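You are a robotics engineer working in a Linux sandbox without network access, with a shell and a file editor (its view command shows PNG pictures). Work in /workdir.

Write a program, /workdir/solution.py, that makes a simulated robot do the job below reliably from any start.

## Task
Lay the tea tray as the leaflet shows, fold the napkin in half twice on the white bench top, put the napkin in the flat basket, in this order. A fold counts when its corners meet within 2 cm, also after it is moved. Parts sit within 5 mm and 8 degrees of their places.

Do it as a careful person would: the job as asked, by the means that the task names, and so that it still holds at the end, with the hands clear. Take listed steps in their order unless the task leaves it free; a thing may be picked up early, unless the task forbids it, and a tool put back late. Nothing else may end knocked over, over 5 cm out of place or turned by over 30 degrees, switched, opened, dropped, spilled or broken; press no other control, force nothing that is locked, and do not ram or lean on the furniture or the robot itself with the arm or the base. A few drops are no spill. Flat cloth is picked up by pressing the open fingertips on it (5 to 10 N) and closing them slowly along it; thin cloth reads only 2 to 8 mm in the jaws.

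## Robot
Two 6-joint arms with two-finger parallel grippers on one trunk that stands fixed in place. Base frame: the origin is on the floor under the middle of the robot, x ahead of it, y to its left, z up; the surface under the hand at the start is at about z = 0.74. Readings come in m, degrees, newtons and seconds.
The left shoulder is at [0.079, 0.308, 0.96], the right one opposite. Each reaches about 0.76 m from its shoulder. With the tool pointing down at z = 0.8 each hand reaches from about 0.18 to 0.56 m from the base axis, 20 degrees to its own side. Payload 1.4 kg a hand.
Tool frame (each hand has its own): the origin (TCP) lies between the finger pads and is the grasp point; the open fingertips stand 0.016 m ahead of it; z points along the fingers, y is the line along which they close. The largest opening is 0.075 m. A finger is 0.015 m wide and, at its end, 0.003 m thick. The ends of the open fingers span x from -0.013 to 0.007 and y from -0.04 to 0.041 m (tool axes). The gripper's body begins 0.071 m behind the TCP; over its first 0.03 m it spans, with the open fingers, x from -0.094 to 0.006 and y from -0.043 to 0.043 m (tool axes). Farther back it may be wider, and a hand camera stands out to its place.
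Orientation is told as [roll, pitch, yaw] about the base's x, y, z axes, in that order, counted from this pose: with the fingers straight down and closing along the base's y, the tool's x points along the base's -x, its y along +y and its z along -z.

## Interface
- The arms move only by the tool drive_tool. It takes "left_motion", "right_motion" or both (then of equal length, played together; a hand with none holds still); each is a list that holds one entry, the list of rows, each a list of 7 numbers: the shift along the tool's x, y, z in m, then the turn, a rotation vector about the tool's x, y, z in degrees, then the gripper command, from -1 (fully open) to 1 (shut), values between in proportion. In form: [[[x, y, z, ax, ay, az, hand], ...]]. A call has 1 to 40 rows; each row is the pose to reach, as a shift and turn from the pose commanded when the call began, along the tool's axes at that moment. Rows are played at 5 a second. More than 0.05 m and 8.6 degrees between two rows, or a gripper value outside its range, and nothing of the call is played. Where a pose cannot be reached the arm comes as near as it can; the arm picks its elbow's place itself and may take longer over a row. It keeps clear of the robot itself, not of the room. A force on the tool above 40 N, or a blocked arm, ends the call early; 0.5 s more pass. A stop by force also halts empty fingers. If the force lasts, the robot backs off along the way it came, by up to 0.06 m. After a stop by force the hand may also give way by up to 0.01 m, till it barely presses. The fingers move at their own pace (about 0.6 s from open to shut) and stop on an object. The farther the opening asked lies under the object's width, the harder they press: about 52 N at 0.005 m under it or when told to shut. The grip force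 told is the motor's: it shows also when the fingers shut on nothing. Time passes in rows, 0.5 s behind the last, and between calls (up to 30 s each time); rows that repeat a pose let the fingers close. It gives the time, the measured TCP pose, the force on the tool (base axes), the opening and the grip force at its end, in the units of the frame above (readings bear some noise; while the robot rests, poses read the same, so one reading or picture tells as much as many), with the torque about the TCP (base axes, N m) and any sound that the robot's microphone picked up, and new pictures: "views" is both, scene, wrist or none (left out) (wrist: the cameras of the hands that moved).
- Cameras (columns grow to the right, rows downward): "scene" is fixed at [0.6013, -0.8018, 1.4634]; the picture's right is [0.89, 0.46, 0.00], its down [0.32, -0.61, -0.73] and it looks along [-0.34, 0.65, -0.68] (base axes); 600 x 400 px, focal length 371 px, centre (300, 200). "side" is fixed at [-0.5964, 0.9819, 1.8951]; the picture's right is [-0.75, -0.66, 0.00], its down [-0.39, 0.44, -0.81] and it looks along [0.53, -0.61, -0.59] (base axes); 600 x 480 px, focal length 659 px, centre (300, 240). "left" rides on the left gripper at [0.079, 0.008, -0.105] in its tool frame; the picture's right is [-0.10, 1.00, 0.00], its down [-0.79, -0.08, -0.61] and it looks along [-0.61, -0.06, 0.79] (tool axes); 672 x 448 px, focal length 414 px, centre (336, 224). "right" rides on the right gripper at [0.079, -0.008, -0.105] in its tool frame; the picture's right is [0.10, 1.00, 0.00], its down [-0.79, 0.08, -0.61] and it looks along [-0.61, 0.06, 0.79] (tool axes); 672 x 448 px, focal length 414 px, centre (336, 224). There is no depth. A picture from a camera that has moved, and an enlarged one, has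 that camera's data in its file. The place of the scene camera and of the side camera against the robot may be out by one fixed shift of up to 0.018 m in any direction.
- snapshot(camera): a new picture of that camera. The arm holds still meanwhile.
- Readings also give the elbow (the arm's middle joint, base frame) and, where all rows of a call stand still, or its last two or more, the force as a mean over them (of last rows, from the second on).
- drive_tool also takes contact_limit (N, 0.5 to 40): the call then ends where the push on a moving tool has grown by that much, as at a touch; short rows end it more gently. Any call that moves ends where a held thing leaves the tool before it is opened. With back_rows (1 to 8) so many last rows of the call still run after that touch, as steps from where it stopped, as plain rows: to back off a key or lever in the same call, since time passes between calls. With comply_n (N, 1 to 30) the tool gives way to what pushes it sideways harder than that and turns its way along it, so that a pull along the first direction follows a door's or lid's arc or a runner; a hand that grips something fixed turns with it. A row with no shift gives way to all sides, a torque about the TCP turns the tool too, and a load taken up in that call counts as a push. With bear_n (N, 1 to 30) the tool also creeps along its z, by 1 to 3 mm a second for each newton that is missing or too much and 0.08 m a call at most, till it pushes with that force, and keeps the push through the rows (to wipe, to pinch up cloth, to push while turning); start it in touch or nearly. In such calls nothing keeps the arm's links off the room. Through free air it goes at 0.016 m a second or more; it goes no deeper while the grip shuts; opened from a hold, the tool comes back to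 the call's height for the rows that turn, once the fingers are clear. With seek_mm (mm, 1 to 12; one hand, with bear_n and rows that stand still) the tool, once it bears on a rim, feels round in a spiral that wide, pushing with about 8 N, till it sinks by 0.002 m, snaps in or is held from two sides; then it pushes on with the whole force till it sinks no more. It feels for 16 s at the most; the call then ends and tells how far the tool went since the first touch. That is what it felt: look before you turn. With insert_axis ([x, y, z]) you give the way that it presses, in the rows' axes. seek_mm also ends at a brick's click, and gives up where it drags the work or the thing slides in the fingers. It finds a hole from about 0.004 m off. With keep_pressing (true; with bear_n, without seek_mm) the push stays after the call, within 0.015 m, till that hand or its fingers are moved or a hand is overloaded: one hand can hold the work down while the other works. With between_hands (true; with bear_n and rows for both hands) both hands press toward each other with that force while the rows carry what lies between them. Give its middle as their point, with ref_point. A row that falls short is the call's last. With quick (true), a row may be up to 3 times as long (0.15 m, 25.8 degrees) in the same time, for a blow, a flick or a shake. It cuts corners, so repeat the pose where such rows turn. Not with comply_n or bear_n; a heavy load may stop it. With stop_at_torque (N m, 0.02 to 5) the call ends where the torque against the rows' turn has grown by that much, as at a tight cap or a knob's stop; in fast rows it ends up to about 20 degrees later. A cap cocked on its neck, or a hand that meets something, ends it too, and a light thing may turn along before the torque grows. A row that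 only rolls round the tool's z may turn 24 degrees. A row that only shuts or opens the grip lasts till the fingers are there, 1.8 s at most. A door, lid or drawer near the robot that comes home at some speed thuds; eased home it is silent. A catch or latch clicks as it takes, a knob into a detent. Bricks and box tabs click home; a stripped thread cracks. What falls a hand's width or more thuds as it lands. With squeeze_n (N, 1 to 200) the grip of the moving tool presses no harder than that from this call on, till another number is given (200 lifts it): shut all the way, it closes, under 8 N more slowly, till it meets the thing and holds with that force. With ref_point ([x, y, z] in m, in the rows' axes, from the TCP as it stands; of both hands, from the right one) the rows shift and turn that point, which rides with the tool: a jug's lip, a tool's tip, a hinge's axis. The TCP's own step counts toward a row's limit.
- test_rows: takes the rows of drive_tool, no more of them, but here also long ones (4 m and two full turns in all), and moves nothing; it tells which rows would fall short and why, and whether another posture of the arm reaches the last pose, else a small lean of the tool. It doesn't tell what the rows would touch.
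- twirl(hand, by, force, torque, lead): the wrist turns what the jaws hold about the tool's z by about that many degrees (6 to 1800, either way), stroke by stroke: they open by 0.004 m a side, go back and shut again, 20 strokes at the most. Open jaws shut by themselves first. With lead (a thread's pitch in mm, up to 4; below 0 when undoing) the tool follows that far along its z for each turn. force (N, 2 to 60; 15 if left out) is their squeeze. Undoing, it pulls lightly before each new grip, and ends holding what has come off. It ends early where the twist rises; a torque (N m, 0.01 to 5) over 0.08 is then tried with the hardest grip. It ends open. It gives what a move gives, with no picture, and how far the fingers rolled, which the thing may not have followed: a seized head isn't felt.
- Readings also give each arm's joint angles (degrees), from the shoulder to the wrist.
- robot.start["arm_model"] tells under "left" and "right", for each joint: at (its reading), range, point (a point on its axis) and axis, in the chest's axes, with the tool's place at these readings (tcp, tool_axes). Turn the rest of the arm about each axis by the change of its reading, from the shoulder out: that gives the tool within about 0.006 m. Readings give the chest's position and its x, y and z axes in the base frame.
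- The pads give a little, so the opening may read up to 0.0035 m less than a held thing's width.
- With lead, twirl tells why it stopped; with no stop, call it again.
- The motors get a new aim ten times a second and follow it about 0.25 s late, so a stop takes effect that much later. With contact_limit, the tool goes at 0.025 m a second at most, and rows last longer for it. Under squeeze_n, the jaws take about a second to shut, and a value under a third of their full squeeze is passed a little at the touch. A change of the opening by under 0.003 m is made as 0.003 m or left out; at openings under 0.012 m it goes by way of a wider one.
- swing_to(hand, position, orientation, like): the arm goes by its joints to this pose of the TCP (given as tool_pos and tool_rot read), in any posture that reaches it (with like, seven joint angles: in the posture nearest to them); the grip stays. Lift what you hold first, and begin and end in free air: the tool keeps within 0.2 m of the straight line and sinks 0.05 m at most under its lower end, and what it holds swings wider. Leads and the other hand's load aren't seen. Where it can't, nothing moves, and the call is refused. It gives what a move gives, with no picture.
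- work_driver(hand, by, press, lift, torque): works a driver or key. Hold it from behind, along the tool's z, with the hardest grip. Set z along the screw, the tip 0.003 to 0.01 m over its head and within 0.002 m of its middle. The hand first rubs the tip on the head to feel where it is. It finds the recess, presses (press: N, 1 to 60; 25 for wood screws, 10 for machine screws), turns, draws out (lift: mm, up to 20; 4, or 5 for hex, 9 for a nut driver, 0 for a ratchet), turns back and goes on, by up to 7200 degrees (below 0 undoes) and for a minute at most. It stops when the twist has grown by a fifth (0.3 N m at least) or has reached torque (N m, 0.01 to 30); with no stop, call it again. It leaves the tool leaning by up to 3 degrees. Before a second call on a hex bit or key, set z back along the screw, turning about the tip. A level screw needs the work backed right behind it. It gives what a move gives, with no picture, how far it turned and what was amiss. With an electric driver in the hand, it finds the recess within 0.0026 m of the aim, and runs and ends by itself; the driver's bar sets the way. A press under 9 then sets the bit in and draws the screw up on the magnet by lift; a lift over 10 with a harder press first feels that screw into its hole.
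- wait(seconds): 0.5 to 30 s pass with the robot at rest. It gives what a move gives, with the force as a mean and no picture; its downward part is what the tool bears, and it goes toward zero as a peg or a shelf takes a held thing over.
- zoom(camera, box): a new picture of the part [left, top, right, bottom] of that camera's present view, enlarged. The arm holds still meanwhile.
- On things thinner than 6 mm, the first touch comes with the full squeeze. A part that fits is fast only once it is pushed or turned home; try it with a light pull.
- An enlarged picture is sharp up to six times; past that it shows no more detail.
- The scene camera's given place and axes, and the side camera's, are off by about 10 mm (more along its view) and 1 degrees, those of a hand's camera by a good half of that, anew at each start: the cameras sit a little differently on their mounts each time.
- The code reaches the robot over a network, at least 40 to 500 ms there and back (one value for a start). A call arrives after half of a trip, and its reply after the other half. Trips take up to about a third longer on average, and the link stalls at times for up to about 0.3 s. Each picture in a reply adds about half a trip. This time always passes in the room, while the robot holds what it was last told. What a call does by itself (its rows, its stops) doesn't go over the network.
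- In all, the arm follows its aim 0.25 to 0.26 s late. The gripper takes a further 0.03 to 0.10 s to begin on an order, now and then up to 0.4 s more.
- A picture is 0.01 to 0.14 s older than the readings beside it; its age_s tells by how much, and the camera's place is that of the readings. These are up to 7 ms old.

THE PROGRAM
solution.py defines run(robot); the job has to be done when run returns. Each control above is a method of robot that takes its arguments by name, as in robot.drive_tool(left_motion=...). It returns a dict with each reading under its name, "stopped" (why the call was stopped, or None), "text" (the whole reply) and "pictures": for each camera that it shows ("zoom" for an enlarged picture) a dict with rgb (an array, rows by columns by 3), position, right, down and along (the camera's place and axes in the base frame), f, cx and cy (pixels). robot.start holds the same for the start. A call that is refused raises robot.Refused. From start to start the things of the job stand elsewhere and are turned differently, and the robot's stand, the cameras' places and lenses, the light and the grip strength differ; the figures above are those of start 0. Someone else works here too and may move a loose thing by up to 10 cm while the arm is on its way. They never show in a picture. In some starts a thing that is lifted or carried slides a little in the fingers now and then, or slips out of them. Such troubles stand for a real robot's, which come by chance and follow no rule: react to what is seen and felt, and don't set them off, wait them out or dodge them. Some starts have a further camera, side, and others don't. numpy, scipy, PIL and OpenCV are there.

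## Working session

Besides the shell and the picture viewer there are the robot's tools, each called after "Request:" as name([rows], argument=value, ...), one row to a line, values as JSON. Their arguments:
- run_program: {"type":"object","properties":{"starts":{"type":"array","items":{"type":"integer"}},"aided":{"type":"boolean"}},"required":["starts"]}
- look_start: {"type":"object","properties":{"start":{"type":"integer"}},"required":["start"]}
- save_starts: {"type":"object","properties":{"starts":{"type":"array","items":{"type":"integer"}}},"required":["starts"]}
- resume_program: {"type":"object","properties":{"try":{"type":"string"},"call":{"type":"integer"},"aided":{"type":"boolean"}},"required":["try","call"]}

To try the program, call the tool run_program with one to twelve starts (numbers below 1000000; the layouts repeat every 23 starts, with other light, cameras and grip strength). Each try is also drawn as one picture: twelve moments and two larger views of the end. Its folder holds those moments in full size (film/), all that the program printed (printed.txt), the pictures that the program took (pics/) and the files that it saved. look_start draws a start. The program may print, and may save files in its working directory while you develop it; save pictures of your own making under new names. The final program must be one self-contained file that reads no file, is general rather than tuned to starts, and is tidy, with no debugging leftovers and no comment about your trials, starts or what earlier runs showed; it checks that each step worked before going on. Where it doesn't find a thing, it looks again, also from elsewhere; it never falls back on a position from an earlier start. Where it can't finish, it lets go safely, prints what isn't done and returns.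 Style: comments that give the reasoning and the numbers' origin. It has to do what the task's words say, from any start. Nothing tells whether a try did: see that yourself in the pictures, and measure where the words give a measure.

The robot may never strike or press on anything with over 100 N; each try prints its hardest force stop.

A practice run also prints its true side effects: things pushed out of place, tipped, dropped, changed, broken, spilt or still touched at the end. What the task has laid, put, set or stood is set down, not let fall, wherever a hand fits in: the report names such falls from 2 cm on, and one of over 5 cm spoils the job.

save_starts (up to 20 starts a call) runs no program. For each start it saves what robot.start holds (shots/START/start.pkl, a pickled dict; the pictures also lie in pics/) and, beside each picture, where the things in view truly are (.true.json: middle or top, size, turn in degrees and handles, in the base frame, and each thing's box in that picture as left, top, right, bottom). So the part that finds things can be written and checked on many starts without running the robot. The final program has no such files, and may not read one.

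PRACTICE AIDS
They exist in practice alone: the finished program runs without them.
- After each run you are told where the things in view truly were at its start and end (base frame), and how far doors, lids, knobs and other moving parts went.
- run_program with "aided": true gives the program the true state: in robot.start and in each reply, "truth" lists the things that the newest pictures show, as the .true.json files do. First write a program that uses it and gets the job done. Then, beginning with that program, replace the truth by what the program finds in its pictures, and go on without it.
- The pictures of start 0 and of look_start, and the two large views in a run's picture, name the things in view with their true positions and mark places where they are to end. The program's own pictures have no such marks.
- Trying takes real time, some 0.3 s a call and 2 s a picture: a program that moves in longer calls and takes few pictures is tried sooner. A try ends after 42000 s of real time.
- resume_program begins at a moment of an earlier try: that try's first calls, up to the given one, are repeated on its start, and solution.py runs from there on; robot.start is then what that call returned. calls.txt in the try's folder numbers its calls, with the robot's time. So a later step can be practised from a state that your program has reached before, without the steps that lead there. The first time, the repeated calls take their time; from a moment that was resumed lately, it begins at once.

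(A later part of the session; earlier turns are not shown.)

```bash
cd /workdir && cat src/10_geometry.py src/20_arm.py src/25_body.py
```

```text
from collections import namedtuple
from contextlib import suppress
from copy import copy
from functools import cached_property, partial
from itertools import chain, islice, product

import cv2
import numpy as np
from scipy.optimize import least_squares
from scipy.spatial import cKDTree
from scipy.spatial.distance import cdist
from scipy.spatial.transform import Rotation

BENCH = 0.74
UP = np.array([0.0, 0.0, 1.0])
FINGERS_DOWN = np.diag([-1.0, 1.0, -1.0])
rad = np.radians


class Trouble(Exception):
    """A step did not work; the caller may look again and retry."""


def turn(vector):
    """Rotation matrix of a rotation vector."""
    return cv2.Rodrigues(np.asarray(vector, float))[0]


def turn_of(matrix):
    """Rotation vector of a rotation matrix."""
    return Rotation.from_matrix(matrix).as_rotvec()


def about_z(angle):
    return turn([0.0, 0.0, angle])


def hand_axes(yaw, tilt):
    """Tool axes with level jaws, the fingers leaning by tilt toward the compass direction yaw."""
    return about_z(yaw) @ turn([0.0, -tilt, 0.0]) @ FINGERS_DOWN


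def wrapped(angle):
    return (angle + np.pi) % (2 * np.pi) - np.pi


def heading(vector):
    return np.arctan2(vector[1], vector[0])


def flat(angle):
    return np.array([np.cos(angle), np.sin(angle), 0.0])


def unit(vector):
    return vector / np.linalg.norm(vector, axis=-1, keepdims=True)


def at_height(point, z):
    return np.array([point[0], point[1], z])


def apart(a, b):
    """Distance of two points as seen from above."""
    return float(np.hypot(a[0] - b[0], a[1] - b[1]))


def squared_up(matrix):
    u, _, v = np.linalg.svd(matrix)
    return u @ v


# ---------------------------------------------------------------- the arms

JOINTS = [0, 1, 3, 4, 5, 6]  # the third of the seven readings is not a joint
FULL_GAP = 0.075
FINGERTIP = 0.016  # ahead of the TCP
# Nominal place and rotation vector of each hand camera in its tool frame.
MOUNTS = {'left': ([0.0792, 0.0079, -0.1054], [-0.4969, -0.5473, 1.6017]),
          'right': ([0.0794, -0.0078, -0.1045], [-0.5336, -0.4839, 1.4153])}
# How far each joint trails its command when it slides (friction over stiffness).
FRICTION = rad([0.24, 0.65, 0.55, 0.42, 0.40, 0.40])
# The joints' stiffness in N m per radian, from how far the arm gives under a known push.
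STIFFNESS = np.array([80.0, 80.0, 80.0, 10.0, 10.0, 10.0])
# How far each joint gives beyond its reading, per metre of lever to the hand's weight.
GIVE = np.array([0.0, 0.02, 0.0, 0.18, 0.2, 0.0])
# The elbow is straight at 14 degrees. Near that the arm can no longer correct its reach, and
# the joints' friction reads as a force large enough to stop it; so it stays well bent if it can.
LEAST_ELBOW, EASY_ELBOW = rad(22), rad(44)


class Arm:
    """Kinematics, calibration and state of one arm.

    Joint angles are always the motors' readings. Poses are true ones: the
    wrist sits some degrees off its readings and the whole arm a few
    centimetres off its place, which `offset` and `shift` make good.
    """

    def __init__(self, start, side):
        model, chest = start['arm_model'][side], np.array(start['chest position'])
        self.side, self.sign = side, 1 if side == 'left' else -1
        self.model_at = rad(model['at'])[JOINTS]
        self.low, self.high = rad(model['range'])[JOINTS].T + rad([[2.5], [-2.5]])
        self.low[2] = LEAST_ELBOW
        self.points = np.array(model['point'])[JOINTS] + chest
        self.axes = unit(np.array(model['axis'])[JOINTS])
        self.tcp = np.array(model['tcp']) + chest
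        self.tool_axes = squared_up(np.array(model['tool_axes']).T)
        self.offset, self.shift = np.zeros(6), np.zeros(3)
        self.mount, self.mount_axes = np.array(MOUNTS[side][0]), turn(MOUNTS[side][1])
        self.q = self.model_at.copy()
        self.read(start)
        self.jaws = self.gap            # the opening last asked for
        self.goal = self.q.copy()       # where the joints were last meant to go
        self.drag = np.zeros(6)         # the command's lead over that, against friction
        self.sag = np.zeros(6)          # and against load, learnt from the readings
        self.aim = self.chain(self.q)[:2]
        self.load = self.held = None    # the part in the fingers, and its pose in the tool frame
        self.way_back = None          # the move that would return it
        self.white = np.full(3, 150, np.float32)  # the bench as this hand's camera last saw it

    def chain(self, q):
        """Tool place and axes, and each joint's point and axis, of the ideal arm."""
        axes, place = np.eye(3), np.zeros(3)
        points, directions = np.empty((6, 3)), np.empty((6, 3))
        for i in range(6):
            point = self.points[i]
            points[i], directions[i] = axes @ point + place, axes @ self.axes[i]
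            step = turn(self.axes[i] * (q[i] - self.model_at[i]))
            place, axes = place + axes @ (point - step @ point), axes @ step
        return axes @ self.tcp + place, axes @ self.tool_axes, points, directions

    def unchain(self, place, axes, seed, low, high):
        """Joint angles of the ideal arm for a pose, and how far they miss it."""
        q, miss = np.clip(seed, low, high), np.inf
        for _ in range(40):
            p, r, points, directions = self.chain(q)
            error = np.r_[place - p, 0.2 * turn_of(axes @ r.T)]
            before, miss = miss, np.linalg.norm(error)
            if miss < 3e-5 or abs(before - miss) < 2e-3 * miss:
                break
            jacobian = np.vstack([np.cross(directions, p - points).T, 0.2 * directions.T])
            step = np.linalg.solve(jacobian.T @ jacobian + 1e-5 * np.eye(6), jacobian.T @ error)
            q = np.clip(q + step * min(1.0, 0.5 / (abs(step).max() + 1e-9)), low, high)
        return q, miss

    def joints_read_at(self, place, axes):
        """Joint readings behind a pose reading, which is finer than they are."""
        return self.unchain(place, axes, self.q, self.low - 0.08, self.high + 0.08)[0]

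    def read(self, reply):
        self.q = rad(reply[self.side + '_joint angles'])[JOINTS]
        axes = Rotation.from_euler('xyz', reply[self.side + '_tool_rot'], degrees=True).as_matrix()
        self.q = self.joints_read_at(np.array(reply[self.side + '_tool_pos']), axes @ FINGERS_DOWN)
        self.gap = reply[self.side + '_finger_gap']
        self.force = np.array(reply[self.side + '_force'])

    def give(self, q):
        place, axes, points, directions = self.chain(q)
        lever = place - 0.1 * axes[:, 2] - points
        return GIVE * (directions[:, 1] * lever[:, 0] - directions[:, 0] * lever[:, 1])

    def true_chain(self, q):
        place, axes, points, _ = self.chain(q + self.offset + self.give(q + self.offset))
        return place + self.shift, axes, points + self.shift

    def pose(self, q=None):
        return self.true_chain(self.q if q is None else q)[:2]

    def bearing(self, place):
        """Compass direction and distance of a place from the shoulder's upright axis."""
        way = place - self.shift - self.points[0]
        return heading(way), np.hypot(way[0], way[1])

    def solve(self, place, axes, seed=None):
        """Joint readings that put the tool truly at this pose, or None."""
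        if seed is None:
            azimuth = self.bearing(place)[0]
            twist = wrapped(heading(axes[:, 1]) - np.pi / 2 - azimuth)
            seed = np.array([-self.sign * azimuth, 0.6, 1.4, 0.9, np.pi / 2, self.sign * twist])
        q, miss = self.unchain(place - self.shift, axes, seed + self.offset,
                               self.low + self.offset, self.high + self.offset)
        return q - self.offset - self.give(q - self.give(q)) if miss < 3e-4 else None

    def tips(self):
        place, axes = self.pose()
        return place + FINGERTIP * axes[:, 2]

    def lead_per_newton(self, q):
        """The command's lead that presses the fingertips straight down.

        A command that merely lies below the bench would also tip the hand, for the joints give unequally.
        """
        place, axes, points, directions = self.chain(q + self.offset)
        return -np.cross(directions, place + FINGERTIP * axes[:, 2] - points)[:, 2] / STIFFNESS

    def rows(self, track, gaps, pushes):
        """drive_tool rows for a track of joint angles, led ahead by friction, sag and the push."""
        place, axes = self.aim
        rows = []
        for q, gap, push in zip(track, gaps, pushes):
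            self.drag = np.clip(self.drag + 6 * (q - self.goal), -FRICTION, FRICTION)
            self.goal = q
            lead = self.drag + self.sag + push * self.lead_per_newton(q)
            self.aim = self.chain(np.clip(q + lead, self.low - 0.035, self.high + 0.035))[:2]
            rows.append([*(axes.T @ (self.aim[0] - place)), *np.degrees(turn_of(axes.T @ self.aim[1])),
                         np.clip(1 - 2 * gap / FULL_GAP, -1, 1)])
        self.jaws = gaps[-1]
        return [[[float(value) for value in row] for row in rows]]

    def learn_miss(self):
        """Lead the next command by what the last one missed; a joint that must turn back crosses its friction."""
        miss = self.goal - self.q
        back = (miss * self.drag < 0) & (abs(miss) > rad(0.12))
        self.drag[back] = 0.5 * FRICTION[back] * np.sign(miss[back])
        self.sag = np.clip(self.sag + 0.9 * miss, -rad(4), rad(4))


class Body:
    """Moves the arms and takes their pictures."""

    def __init__(self, robot):
        self.robot = robot
        self.left, self.right = self.arms = Arm(robot.start, 'left'), Arm(robot.start, 'right')

    def other(self, arm):
        return self.right if arm is self.left else self.left

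    def take(self, reply):
        for arm in self.arms:
            arm.read(reply)
        return reply

    def play(self, tracks, gaps=None, pushes=None, **options):
        """Play joint tracks ({arm: rows}) of equal length; gaps and pushes give each arm's opening and downward push."""
        count = len(next(iter(tracks.values())))
        plans = {arm: (track, np.broadcast_to((gaps or {}).get(arm, arm.jaws), count),
                       np.broadcast_to((pushes or {}).get(arm, 0.0), count)) for arm, track in tracks.items()}
        for first in range(0, count, 40):
            motions = {arm.side + '_motion': arm.rows(*(column[first:first + 40] for column in plan))
                       for arm, plan in plans.items()}
            reply = self.take(self.robot.drive_tool(**motions, **options))
            if reply['stopped'] or 'out of reach' in reply['text']:
                for arm in tracks:
                    self.lose_aim(arm)
                return False
        return True

    @staticmethod
    def lose_aim(arm):
        """After a stop the robot's command lies about where the arm is."""
        arm.goal, arm.drag, arm.sag = arm.q.copy(), np.zeros(6), np.zeros(6)
        arm.aim = arm.chain(arm.q)[:2]

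    def renew_aim(self, arm):
        """In free air, command the present pose outright, so that the command is known again."""
        place, axes = arm.chain(arm.q)[:2]
        angles = Rotation.from_matrix(axes @ FINGERS_DOWN).as_euler('xyz', degrees=True)
        self.lose_aim(arm)
        try:
            self.take(self.robot.swing_to(hand=arm.side, position=place.tolist(), orientation=angles.tolist(),
                                          like=np.insert(np.degrees(arm.q), 2, 0.0).tolist()))
        except self.robot.Refused:
            pass

    def settle(self, arms, within=0.001, tries=4):
        """Nudge the command till the readings are at the goal."""
        for _ in range(tries):
            off = [arm for arm in arms if np.linalg.norm(arm.pose()[0] - arm.pose(arm.goal)[0]) > within]
            if not off:
                break
            for arm in off:
                arm.learn_miss()
            self.play({arm: [arm.goal] for arm in off})

    def look(self, arm):
        picture = self.robot.snapshot(camera=arm.side)['pictures'][arm.side]
        return View(picture, arm)


def filled(corners, step):
    """Joint postures with more put between them, so that no joint turns by over `step` at once."""
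    return [corners[0]] + [q for a, b in zip(corners, corners[1:])
                           for q in np.linspace(a, b, 2 + int(abs(b - a).max() / step))[1:]]


def paced(arm, corners, step, sweep=rad(6.5)):
    """Rows through joint postures, at most `step` metres and `sweep` apart, easing in and out."""
    fine = np.array(filled(corners, 0.1))
    poses = [arm.pose(q) for q in fine]
    lengths = [max(np.linalg.norm(b[0] - a[0]) / step, np.linalg.norm(turn_of(b[1] @ a[1].T)) / sweep, 1e-6)
               for a, b in zip(poses, poses[1:])]
    along = np.r_[0, np.cumsum(lengths)]
    count = int(np.ceil(along[-1] + 1))
    speeds = np.minimum(1, 0.5 * np.minimum(np.arange(1, count + 1), np.arange(count, 0, -1)))
    marks = np.cumsum(speeds) / speeds.sum() * along[-1]
    return np.array([np.interp(marks, along, column) for column in fine.T]).T


def straight(arm, start, place, axes, spacing=0.015):
    """Postures along a straight line from posture `start` to a pose, or None."""
    p, r = arm.pose(start)
    swing = turn_of(axes @ r.T)
    count = int(max(np.linalg.norm(place - p) / spacing, np.linalg.norm(swing) / 0.12)) + 1
    track = [start]
    for t in np.arange(1, count + 1) / count:
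        track.append(arm.solve(p + t * (place - p), turn(t * swing) @ r, track[-1]))
        if track[-1] is None:
            return None
    return track
```

```bash
cd /workdir && cat src/50_room.py src/80_napkin.py exp/nap.py exp/devlog.py mk.sh build.sh tr.sh
```

```text
# ---------------------------------------------------------------- keeping clear

def finger_balls():
    """Balls (x, y, z, radius) that fill one finger, in the tool frame with y from its inner face."""
    balls = []
    for z in (0.014, 0.008, 0.001, -0.008, -0.019, -0.032, -0.047, -0.062):
        radius = np.interp(z, [-0.07, -0.051, -0.013, 0.016], [0.026, 0.021, 0.007, 0.003]) / 2
        far = np.interp(z, [-0.065, -0.033, 0.001, 0.016], [-0.09, -0.048, -0.018, -0.0054])
        count = int((0.006 - far) / max(2.5 * radius, 0.008)) + 1
        balls += [(x, radius, z, radius) for x in np.linspace(far + radius, 0.006 - radius, count)]
    return np.array(balls)


FINGER_BALLS = finger_balls()
OPEN_FINGERS = np.vstack([(FINGER_BALLS + [0, FULL_GAP / 2, 0, 0]) * [1, side, 1, 1] for side in (1, -1)])
# The gripper's body, the wrist behind it (0.044 off the TCP) and the camera's rod, with some room to spare.
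HAND_BALLS = np.array([(x, y, -0.09, 0.022) for x in (-0.076, -0.044, -0.012) for y in (-0.028, 0, 0.028)]
                      + [(-0.044, 0, z, 0.04) for z in (-0.125, -0.16, -0.2)]
                      + [(x, 0, -0.116, 0.012) for x in (0.005, 0.025, 0.045, 0.065)])
# The slab that carries the shoulders, as the robot's own reach test bounds it.
SLAB_FRONT, SLAB_TOP, SLAB_HALF = 0.15, 0.85, 0.52
# From the camera toward the middle of what the fingers leave free of its picture (tool axes).
SIGHT_LINE = np.array([-0.454, 0.0, 0.891])
RISES = (0, 0.008, 0.016, 0.028, 0.042, 0.06, 0.085, 0.12, 0.16)


def arm_balls(arm, q, gap):
    """Balls that fill the arm from its elbow on: (centres, radii), the fingers' first."""
    place, axes, joints = arm.true_chain(q)
    finger = FINGER_BALLS + [0, gap / 2, 0, 0]
    camera = np.r_[arm.mount - 0.009 * arm.mount_axes[:, 2], 0.017]
    hand = np.vstack([finger, finger * [1, -1, 1, 1], HAND_BALLS, camera])
    motor = joints[5] + 0.065 * unit(np.cross(np.cross(axes[:, 2], joints[4] - joints[5]), axes[:, 2])) + 0.03 * -axes[:, 2]
    links = np.vstack([motor, np.linspace(joints[3], joints[2], 6), np.linspace(joints[2], joints[1], 6)[1:4]])
    return np.vstack([place + hand[:, :3] @ axes.T, links]), np.r_[hand[:, 3], np.full(len(links), 0.045)]


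def rim_points(landmark, half, top):
    """Points along the top of a landmark's rectangular rim."""
    t = np.linspace(-1, 1, 60)
    square = np.vstack([np.c_[t, 0 * t + side][:, ::way] for side in (-1, 1) for way in (-1, 1)])
    return np.c_[landmark.place[:2] + square * half @ landmark.axes[:2, :2].T, np.full(len(square), top)]


class Room:
    """What is known to stand on the bench, and the ways round it."""

    def __init__(self, body):
        self.body, self.parts = body, []
        self.tray = self.basket = None
        self.leaflet = Leaflet([0.63, 0.0, BENCH], 0.0, 1.0)
        self.unknown = 0.08        # up to this height anything may stand, till the parts are found
        self.label_known = False   # whether the tin's turn has been read off an edge of its label

    def others(self, part):
        return [other for other in self.parts if other is not part]

    def note_label(self, tin, view, others=()):
        self.label_known |= read_label(tin, view, others, guess=not self.label_known)

    def gauge(self, arm, near=(), alone=False):
        """A function that tells the least distance of the arm (posture, opening) from everything.

        The parts in `near` are being worked on and may come 8 mm closer. `alone` leaves the other arm out.
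        """
        things = [part.at(part.kind.shape.skin) for part in self.parts if part not in near and part is not arm.load]
        things += [rim_points(thing, half, top) for thing, half, top
                   in ((self.tray, TRAY_HALF, TRAY_RIM), (self.basket, BASKET_HALF, BASKET_RIM)) if thing]
        trees = [(cKDTree(np.vstack(points)), allowance) for points, allowance
                 in ((things, 0.0), ([part.at(part.kind.shape.skin) for part in near], 0.008)) if points]
        other = self.body.other(arm)
        other_centres, other_radii = arm_balls(other, other.goal, other.jaws)
        fingers, ground = 2 * len(FINGER_BALLS), BENCH + self.unknown
        load = arm.load and arm.held[0] + arm.load.kind.shape.skin[::3] @ arm.held[1].T

        def clearance(q, gap):
            centres, radii = arm_balls(arm, q, gap)
            distances = [] if alone else [(cdist(centres, other_centres) - radii[:, None] - other_radii).min() - 0.01]
            centres, radii = centres[:-3], radii[:-3]
            distances += [(centres[fingers:, 2] - radii[fingers:]).min() - ground, centres[:, 2].min() - ground + 0.012]
            if load is not None:
                place, axes = arm.pose(q)
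                centres, radii = np.vstack([centres, place + load @ axes.T]), np.r_[radii, np.zeros(len(load))]
            for gaps in (from_trunk(centres), self.leaflet.distance(centres),
                         *(tree.query(centres, distance_upper_bound=0.1)[0] + more for tree, more in trees)):
                distances.append((gaps - radii).min())
            # The robot refuses to bring the camera or the open fingers near its trunk, and goes by its readings in that.
            place, axes = arm.chain(q)[:2]
            guarded = np.vstack([OPEN_FINGERS, np.r_[MOUNTS[arm.side][0], 0.006]])
            return min(*distances, (from_trunk(place + guarded[:, :3] @ axes.T) - guarded[:, 3]).min() - 0.012)
        return clearance

    def route(self, arm, goal, gap, near=()):
        """Postures from where the arm is to `goal` that keep clear, or None.

        A part may slip from the fingers, so it stays upright and as low as it can: each 25 mm
        above its lower end counts as much as going the way once more.
        """
        clearance = self.gauge(arm, near)
        ends = [(arm.pose(q)[0], clearance(q, gap) - 0.002) for q in (arm.goal, goal)]

        def clear(q):
            # 15 mm all round, or what the two ends leave while the hand is near them.
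            return q is not None and clearance(q, gap) > min(
                0.015, *(space + 0.1 * apart(arm.pose(q)[0], end) for end, space in ends))
        best, least = None, np.inf
        for bow in (0, 0.04, -0.04, 0.08, -0.08, 0.13, -0.13, 0.2, -0.2):
            stations = sweep(arm, arm.goal, goal, bow)
            places = np.array([place for place, _, _ in stations])
            steps = np.linalg.norm(np.gradient(places, axis=0), axis=1) + 1e-3
            rises, cost = [], steps.sum()
            for step, (place, axes, seed) in zip(steps, stations):
                if cost < least:
                    rises.append(next((rise for rise in RISES if clear(drawn_in(arm, place + rise * UP, axes, seed))), np.inf))
                    cost += step * rises[-1] / (0.025 if arm.load else 0.2)
            if cost < least:
                track = over_rises(arm, stations, rises, goal)
                if track and all(map(clear, track)):
                    best, least = track, cost
        return best

    def follow(self, arm, track, step=0.04, gap=None, **options):
        """Move through postures in free air."""
        if not self.body.play({arm: paced(arm, track, step)}, None if gap is None else {arm: gap}, **options):
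            self.body.renew_aim(arm)
            raise Trouble(f'the {arm.side} arm was stopped on its way')

    def go(self, arm, goal, gap=FULL_GAP, near=()):
        """Take the empty hand to a posture; False if there is no clear way."""
        track = self.route(arm, goal, max(gap, arm.jaws), near)
        if track:
            self.follow(arm, track, gap=gap)
        return bool(track)

    def park(self, arm):
        """Take the hand up and out to its own side."""
        goal = arm.solve(np.array([0.22, 0.55 * arm.sign, 1.02]), hand_axes(0.9 * arm.sign, 0.3))
        if abs(goal - arm.goal).max() > 0.2 and not self.go(arm, goal):
            raise Trouble(f'no way to take the {arm.side} arm aside')

    def peer(self, arm, spot, yaw, tilt, distance):
        """A picture of a spot, from as near to this direction (degrees) and distance as can be, or None."""
        clearance = self.gauge(arm)
        options = product((0, 15, -15, 35, -35), (0, 8, -8, 16, 26, 36), (1, 0.88, 1.12, 0.76, 1.3))
        for swing, lean, share in sorted(options, key=lambda o: abs(o[0]) / 2 + abs(o[1]) + 60 * abs(o[2] - 1)):
            axes = hand_axes(rad(yaw + swing), rad(tilt + lean))
            goal = arm.solve(spot - axes @ (share * distance * SIGHT_LINE + arm.mount), axes)
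            try:
                if goal is not None and goal[2] > EASY_ELBOW and clearance(goal, FULL_GAP) > 0.02 and self.go(arm, goal):
                    return self.body.look(arm)
            except Trouble:
                break
        return None


def from_trunk(points):
    """Distance of points from the slab and the two shoulder posts on it."""
    x, y, z = points.T
    beyond = np.maximum(np.c_[x - SLAB_FRONT, abs(y) - SLAB_HALF, z - SLAB_TOP], 0)
    return np.minimum(np.linalg.norm(beyond, axis=1), np.maximum(np.hypot(x - 0.06, abs(y) - 0.3) - 0.06, z - 1.02))


def drawn_in(arm, place, axes, seed):
    """The posture for a pose; where reach runs out, the hand draws back toward the shoulder. None if that fails."""
    there = arm.pose(seed)
    if np.allclose(there[0], place, atol=1e-4) and np.allclose(there[1], axes, atol=1e-3):
        return seed
    back = -flat(arm.bearing(place)[0])
    postures = (arm.solve(place + by * back, axes, seed) for by in (0, 0.008, 0.02, 0.04, 0.07, 0.11))
    return next((q for q in postures if q is not None and q[2] > min(seed[2], EASY_ELBOW) - 0.03), None)


def lifted(arm, q, z):
    """Postures that raise the TCP to a height, as far as it will go."""
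    (place, axes), track = arm.pose(q), [q]
    for height in np.linspace(place[2], z, int((z - place[2]) / 0.015) + 2)[1:] if z > place[2] + 0.002 else ():
        higher = drawn_in(arm, at_height(place, height), axes, track[-1])
        track += [] if higher is None else [higher]
    return track


def sweep(arm, start, end, bow):
    """Stations (place, axes, posture near it) on the joints' way, bowed aside in a half ellipse that deep."""
    p, far = arm.pose(start)[0], arm.pose(end)[0]
    aside = flat(heading(far - p) + np.pi / 2)
    count = int(max((np.linalg.norm(far - p) + 2 * abs(bow)) / 0.02, abs(end - start).max() / 0.12)) + 3
    stations = []
    for angle in np.linspace(0, np.pi, count):
        q = start + (end - start) * (angle / np.pi + (1 - np.cos(angle)) / 2) / 2
        place, axes = arm.pose(q)
        if arm.load:
            place, axes = at_height(place, min(p[2], far[2])), turn(np.cross(axes @ arm.held[1][:, 2], UP)) @ axes
        stations.append((place + bow * np.sin(angle) * aside, axes, q))
    return stations


def over_rises(arm, stations, rises, goal):
    """A track, in steps of 0.06 rad at most, that passes each station and its neighbours that high up, or None."""
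    index = np.arange(len(rises))
    heights = np.array([place[2] for place, _, _ in stations]) + rises
    heights[[0, -1]] = np.maximum(heights[[0, -1]], [arm.pose(q)[0][2] for q in (arm.goal, goal)])
    if arm.load or max(rises) > 0:
        heights = (heights - 0.025 * np.maximum(abs(index - index[:, None]) - 1, 0)).max(axis=1)
    corners = [drawn_in(arm, at_height(place, z), axes, seed) for (place, axes, seed), z in zip(stations, heights)]
    if any(q is None for q in corners):
        return None
    return filled(lifted(arm, arm.goal, heights[0]) + corners[1:-1] + lifted(arm, goal, heights[-1])[::-1], 0.06)


# ---------------------------------------------------------------- the napkin

NAPKIN = Kind('napkin', None, [((0.14, 0.8), (-0.1, 0.035))], None)
NAPKIN_SIDE = 0.304
LAYER = 0.002
CLOTH_STEP = 0.002
CLOTH_GRID = grid_over([0.13, -0.62], [0.76, 0.42], CLOTH_STEP)


class Cloth:
    """The napkin's outline as seen from above, pieced together from pictures."""

    def __init__(self, room, views, level=BENCH + LAYER):
        views = [view.without(room.parts) for view in views]
        red = sum(view.from_above(tint_of(view, NAPKIN), CLOTH_GRID, level) for view in views)
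        shown = sum(view.from_above(view.clear, CLOTH_GRID, level) for view in views)
        # The tray's wood is reddish too.
        off_tray = (abs(room.tray.local(np.insert(CLOTH_GRID, 2, BENCH, axis=-1))[..., :2]) > TRAY_HALF + 0.008).any(axis=-1)
        self.seen, red = shown > 0.9, red * off_tray / np.maximum(shown, 0.9)
        # Closing by 14 mm takes out the white stripes.
        self.mask = cv2.morphologyEx((red > 0.5).astype(np.uint8), cv2.MORPH_CLOSE, np.ones((7, 7)))
        contour = max(cv2.findContours(self.mask, cv2.RETR_EXTERNAL, cv2.CHAIN_APPROX_NONE)[0], key=len, default=())
        if len(contour) < 60:
            raise Trouble('the napkin is not to be seen')
        columns, rows = contour[:, 0].T
        self.outline = np.insert(CLOTH_GRID[rows, columns], 2, BENCH, axis=1)
        self.sure = cv2.erode(self.seen.astype(np.uint8), np.ones((9, 9)))[rows, columns] > 0
        (x, y), _, degrees = cv2.minAreaRect(self.outline[:, :2].astype(np.float32))
        self.middle, self.axes = np.array([x, y, BENCH]), about_z(rad((degrees + 45) % 90 - 45))
        self.size = np.ptp(self.outline @ self.axes, axis=0)[:2]

    def farthest(self, direction):
        return self.outline[(self.outline @ direction).argmax()]

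    def hem(self, point, outward):
        """Where the line through a point leaves the outline in this direction."""
        near = self.outline[abs((self.outline - point) @ np.cross(UP, outward)) < 0.007]
        reach = (near - point) @ outward
        return point + np.median(reach[reach > reach.max() - 0.008]) * outward

    def middle_of_side(self, outward):
        """The point of a side that lies halfway between the two hems that meet it."""
        along = np.cross(UP, outward)
        ends = [self.hem(self.farthest(outward + way) - 0.018 * outward, way) for way in (along, -along)]
        return self.hem((ends[0] + ends[1]) / 2, outward)


def find_napkin(room, spot, level=BENCH + LAYER):
    """Look at the napkin, which lay about this spot, till all of its outline has been seen."""
    views = []
    for swing in (35, -20, 60, 0, -50, 30):
        arm = min(room.body.arms, key=lambda arm: arm.bearing(spot)[1])
        views += islice(looks_at(room, spot, [swing * -arm.sign], 0, 0.38), 1)
        with suppress(Trouble):
            cloth = Cloth(room, views, level) if views else None
            if cloth and cloth.sure.mean() > 0.97:
                return cloth
            spot = cloth.outline[~cloth.sure].mean(axis=0) if cloth else spot
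    raise Trouble('the napkin is not to be seen whole')


class Pinch(namedtuple('Pinch', 'arm tips yaw side tilt roll')):
    """A hand at the cloth's hem, known by the middle of its fingertips.

    The cloth lies to the left (side 1) or right (-1) of the hand's yaw; `roll` lowers the outer finger.
    """

    @property
    def inward(self):
        return flat(self.yaw + self.side * np.pi / 2)

    def shifted(self, by):
        return self._replace(tips=self.tips + by)

    def posture(self, seed=None):
        axes = turn(self.roll * np.cross(self.inward, UP)) @ hand_axes(self.yaw, self.tilt)
        return self.arm.solve(self.tips - FINGERTIP * axes[:, 2], axes, seed)


def pinch_at(arm, tips, inward, roll):
    side = min((1, -1), key=lambda side: abs(wrapped(heading(inward) - side * np.pi / 2 - arm.bearing(tips)[0])))
    return Pinch(arm, tips, heading(inward) - side * np.pi / 2, side, 0.0, roll)


def leaned(room, pinches, rolls=None, gap=0.0):
    """These pinches with the leans, nearest to their own, at which they are in easy reach and keep clear."""
    choices = []
    for pinch in pinches:
        clearance, found = room.gauge(pinch.arm, alone=True), []
        for tilt, roll in product(rad(np.arange(0, 41, 8)), [pinch.roll] if rolls is None else rolls):
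            option = pinch._replace(tilt=tilt, roll=roll)
            q = option.posture()
            if q is not None and q[2] > EASY_ELBOW and clearance(q, gap) > 0.003:
                cost = np.hypot(tilt - pinch.tilt, roll - pinch.roll) + 0.5 * np.hypot(tilt, roll - 0.15)
                found.append((cost + 4 * max(0, abs(q[5]) - 1.85), option, arm_balls(pinch.arm, q, gap)))
        choices.append(found)
    best, least = None, np.inf
    for pair in sorted(product(*choices), key=lambda pair: sum(choice[0] for choice in pair)):
        costs, options, balls = zip(*pair)
        if sum(costs) > least:
            break
        space = between(*balls) if len(balls) > 1 else 1.0
        if space > 0.012 and sum(costs) + 25 * max(0, 0.04 - space) < least:
            best, least = options, sum(costs) + 25 * max(0, 0.04 - space)
    if not best:
        raise Trouble('the hands do not reach the napkin there')
    return best


def between(one, other):
    """The least distance between two sets of balls."""
    return (cdist(one[0], other[0]) - one[1][:, None] - other[1]).min()


def move_pinches(room, stages, step=0.015, gaps=None, count=None, **options):
    """Move the hands together through stages, each a pinch for every hand; the first is where they are."""
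    tracks = {pinch.arm: [pinch.arm.goal] for pinch in stages[0]}
    for before, after in zip(stages, stages[1:]):
        rows = count or 1 + int(max(max(np.linalg.norm(b.tips - a.tips) / step,
                                        np.linalg.norm([b.yaw - a.yaw, b.tilt - a.tilt, b.roll - a.roll]) / rad(5))
                                    for a, b in zip(before, after)))
        for (a, b), t in product(zip(before, after), np.arange(1, rows + 1) / rows):
            pinch = Pinch(a.arm, *(x + t * (y - x) for x, y in zip(a[1:], b[1:])))
            tracks[a.arm].append(pinch.posture(tracks[a.arm][-1]))
            if tracks[a.arm][-1] is None:
                raise Trouble(f'the {a.arm.side} arm does not reach that far')
    return room.body.play({arm: track[1:] for arm, track in tracks.items()}, gaps, **options)


AIR_ROLLS = rad([-16, -6, 4, 14, 24])


def drape(room, pinches, marks):
    """Stages that take the line between the fingertips through marks: (its middle, its turn from now)."""
    middle = np.mean([pinch.tips for pinch in pinches], axis=0)
    stages, last = [tuple(pinches)], (middle, 0.0)
    for mark in marks:
        count = 1 + int(max(np.linalg.norm(mark[0] - last[0]) / 0.1, abs(mark[1] - last[1]) / 0.5))
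        for t in np.arange(1, count + 1) / count:
            place, angle = (x + t * (y - x) for x, y in zip(last, mark))
            stages.append(leaned(room, [now._replace(tips=place + about_z(angle) @ (first.tips - middle), yaw=first.yaw + angle)
                                        for first, now in zip(pinches, stages[-1])], AIR_ROLLS))
        last = mark
    return stages
import os
def setup(robot):
    robot=LOG[0]=Logged(robot); B=Body(robot); room=Room(B); n=os.getcwd().split('start')[-1]; c=CALS[n]
    for a in B.arms:
        o,sh,m,r=map(np.array,c[a.side]); a.offset,a.shift,a.mount,a.mount_axes=o,sh,m,turn(r); B.renew_aim(a)
    room.tray,room.basket=Tray(*c['marks'][0]),Basket(*c['marks'][1]); room.unknown=0; room.leaflet=Leaflet([.69,0,BENCH],0.,1.)
    K={'small cup':CUP,'tea tin':TIN,'tea strainer':STRAINER,'teapot lid':LID,'clay teapot':TEAPOT}
    for t in robot.start['truth']:
        if t['name'] in K:
            p=at_height(t['centre'],BENCH); R=about_z(rad(t['yaw']))
            room.parts.append(Part(K[t['name']],p-R@[.022,.0145,0]*(t['name']=='clay teapot'),R))
    return robot,room,n
def nap(robot,label=''):
    for t in robot.last.get('truth',[]):
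        if t['name']=='napkin':
            C=np.array(t['own_corners']); d=lambda i,j:((C[i]-C[j])*1e3@about_z(getattr(nap,'ang',0.))).round().astype(int)[:2].tolist()
            if label: trace('NAP',label,'top %d'%((t['top_z']-BENCH)*1e3),'open',t['lies_open'],'x',d(3,0),d(2,1),'y',d(0,1),d(3,2),'max %d'%(cdist(C,C).max()*1e3),'z',((C[:,2]-BENCH)*1e3).round().astype(int))
            return C
def shot(robot,at,half=55):
    p=robot.start['pictures']['scene']; l=np.array([p['right'],p['down'],p['along']])@(at-p['position']); u=np.array([p['cx'],p['cy']])+p['f']*l[:2]/l[2]
    robot.zoom(camera='scene',box=[int(u[0]-1.5*half),int(u[1]-half),int(u[0]+1.5*half),int(u[1]+half)])
import pickle, time
class Logged:
    """dev only: records every call"""
    def __init__(s,robot):
        s.__dict__.update(r=robot,start=robot.start,Refused=robot.Refused,log=[],tag='',last=robot.start,truth={})
    def __getattr__(s,n):
        f=getattr(s.r,n)
        def call(**k):
            r=f(**k)
            if 'clock' in r: s.last=r
            rec={a:b for a,b in r.items() if a!='pictures'}
            rec['pictures']={c:dict({a:b for a,b in p.items() if a!='rgb'},png=cv2.imencode('.png',np.asarray(p['rgb']))[1]) for c,p in r.get('pictures',{}).items()}
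            s.log.append(dict(n=len(s.log)+1,call=n,args=k,tag=s.tag,r=rec))
            return r
        return call
    def extra(s): return [l for l in s.last['text'].split('\n') if not l.startswith(('left_','right_','chest','clock','left joints','right joints'))]
    def save(s,**k): pickle.dump(dict(start=s.start,log=s.log,**k),open('log.pkl','wb'))
LOG=[None]
def trace(*a):
    r=LOG[0]; print(len(r.log) if r else '',*[np.array2string(x,precision=3,suppress_small=True,separator=',').replace(' ','') if isinstance(x,np.ndarray) else x for x in a],file=TRACE)
    if r and a[0] in('HOP',): r.tag=a[1]
import sys,io
TRACE=open('trace.txt','w',buffering=1)

def save_room(robot,room):
    robot.save(cal={a.side:(a.offset,a.shift,a.mount,a.mount_axes) for a in room.body.arms},marks=[t and (*t.place[:2],t.yaw) for t in (room.tray,room.basket)])
#!/bin/sh
cd /workdir; cat src/*.py exp/devlog.py exp/cals.py exp/nap.py "$@" > solution.py
#!/bin/bash
cd /workdir
if [ -z "$1" ]; then cat src/*.py > solution.py; else cat src/*.py exp/devlog.py "$@" > solution.py; fi
cat src/*.py > lib.py
python3 -c "import ast;ast.parse(open('solution.py').read())"; date
#!/bin/bash
# tr.sh RUN [grep -v patterns]
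for d in /workdir/runs/$1_start*; do echo == ${d##*start}; grep -v -e push -e held -e ' press' -e space -e 'NAP start' -e tilts ${2:+-e "$2"} $d/trace.txt | sed 's/NAP //; s/open [0-9.]* //; s/, /,/g; s/roll //g' | cut -c1-140; done
```

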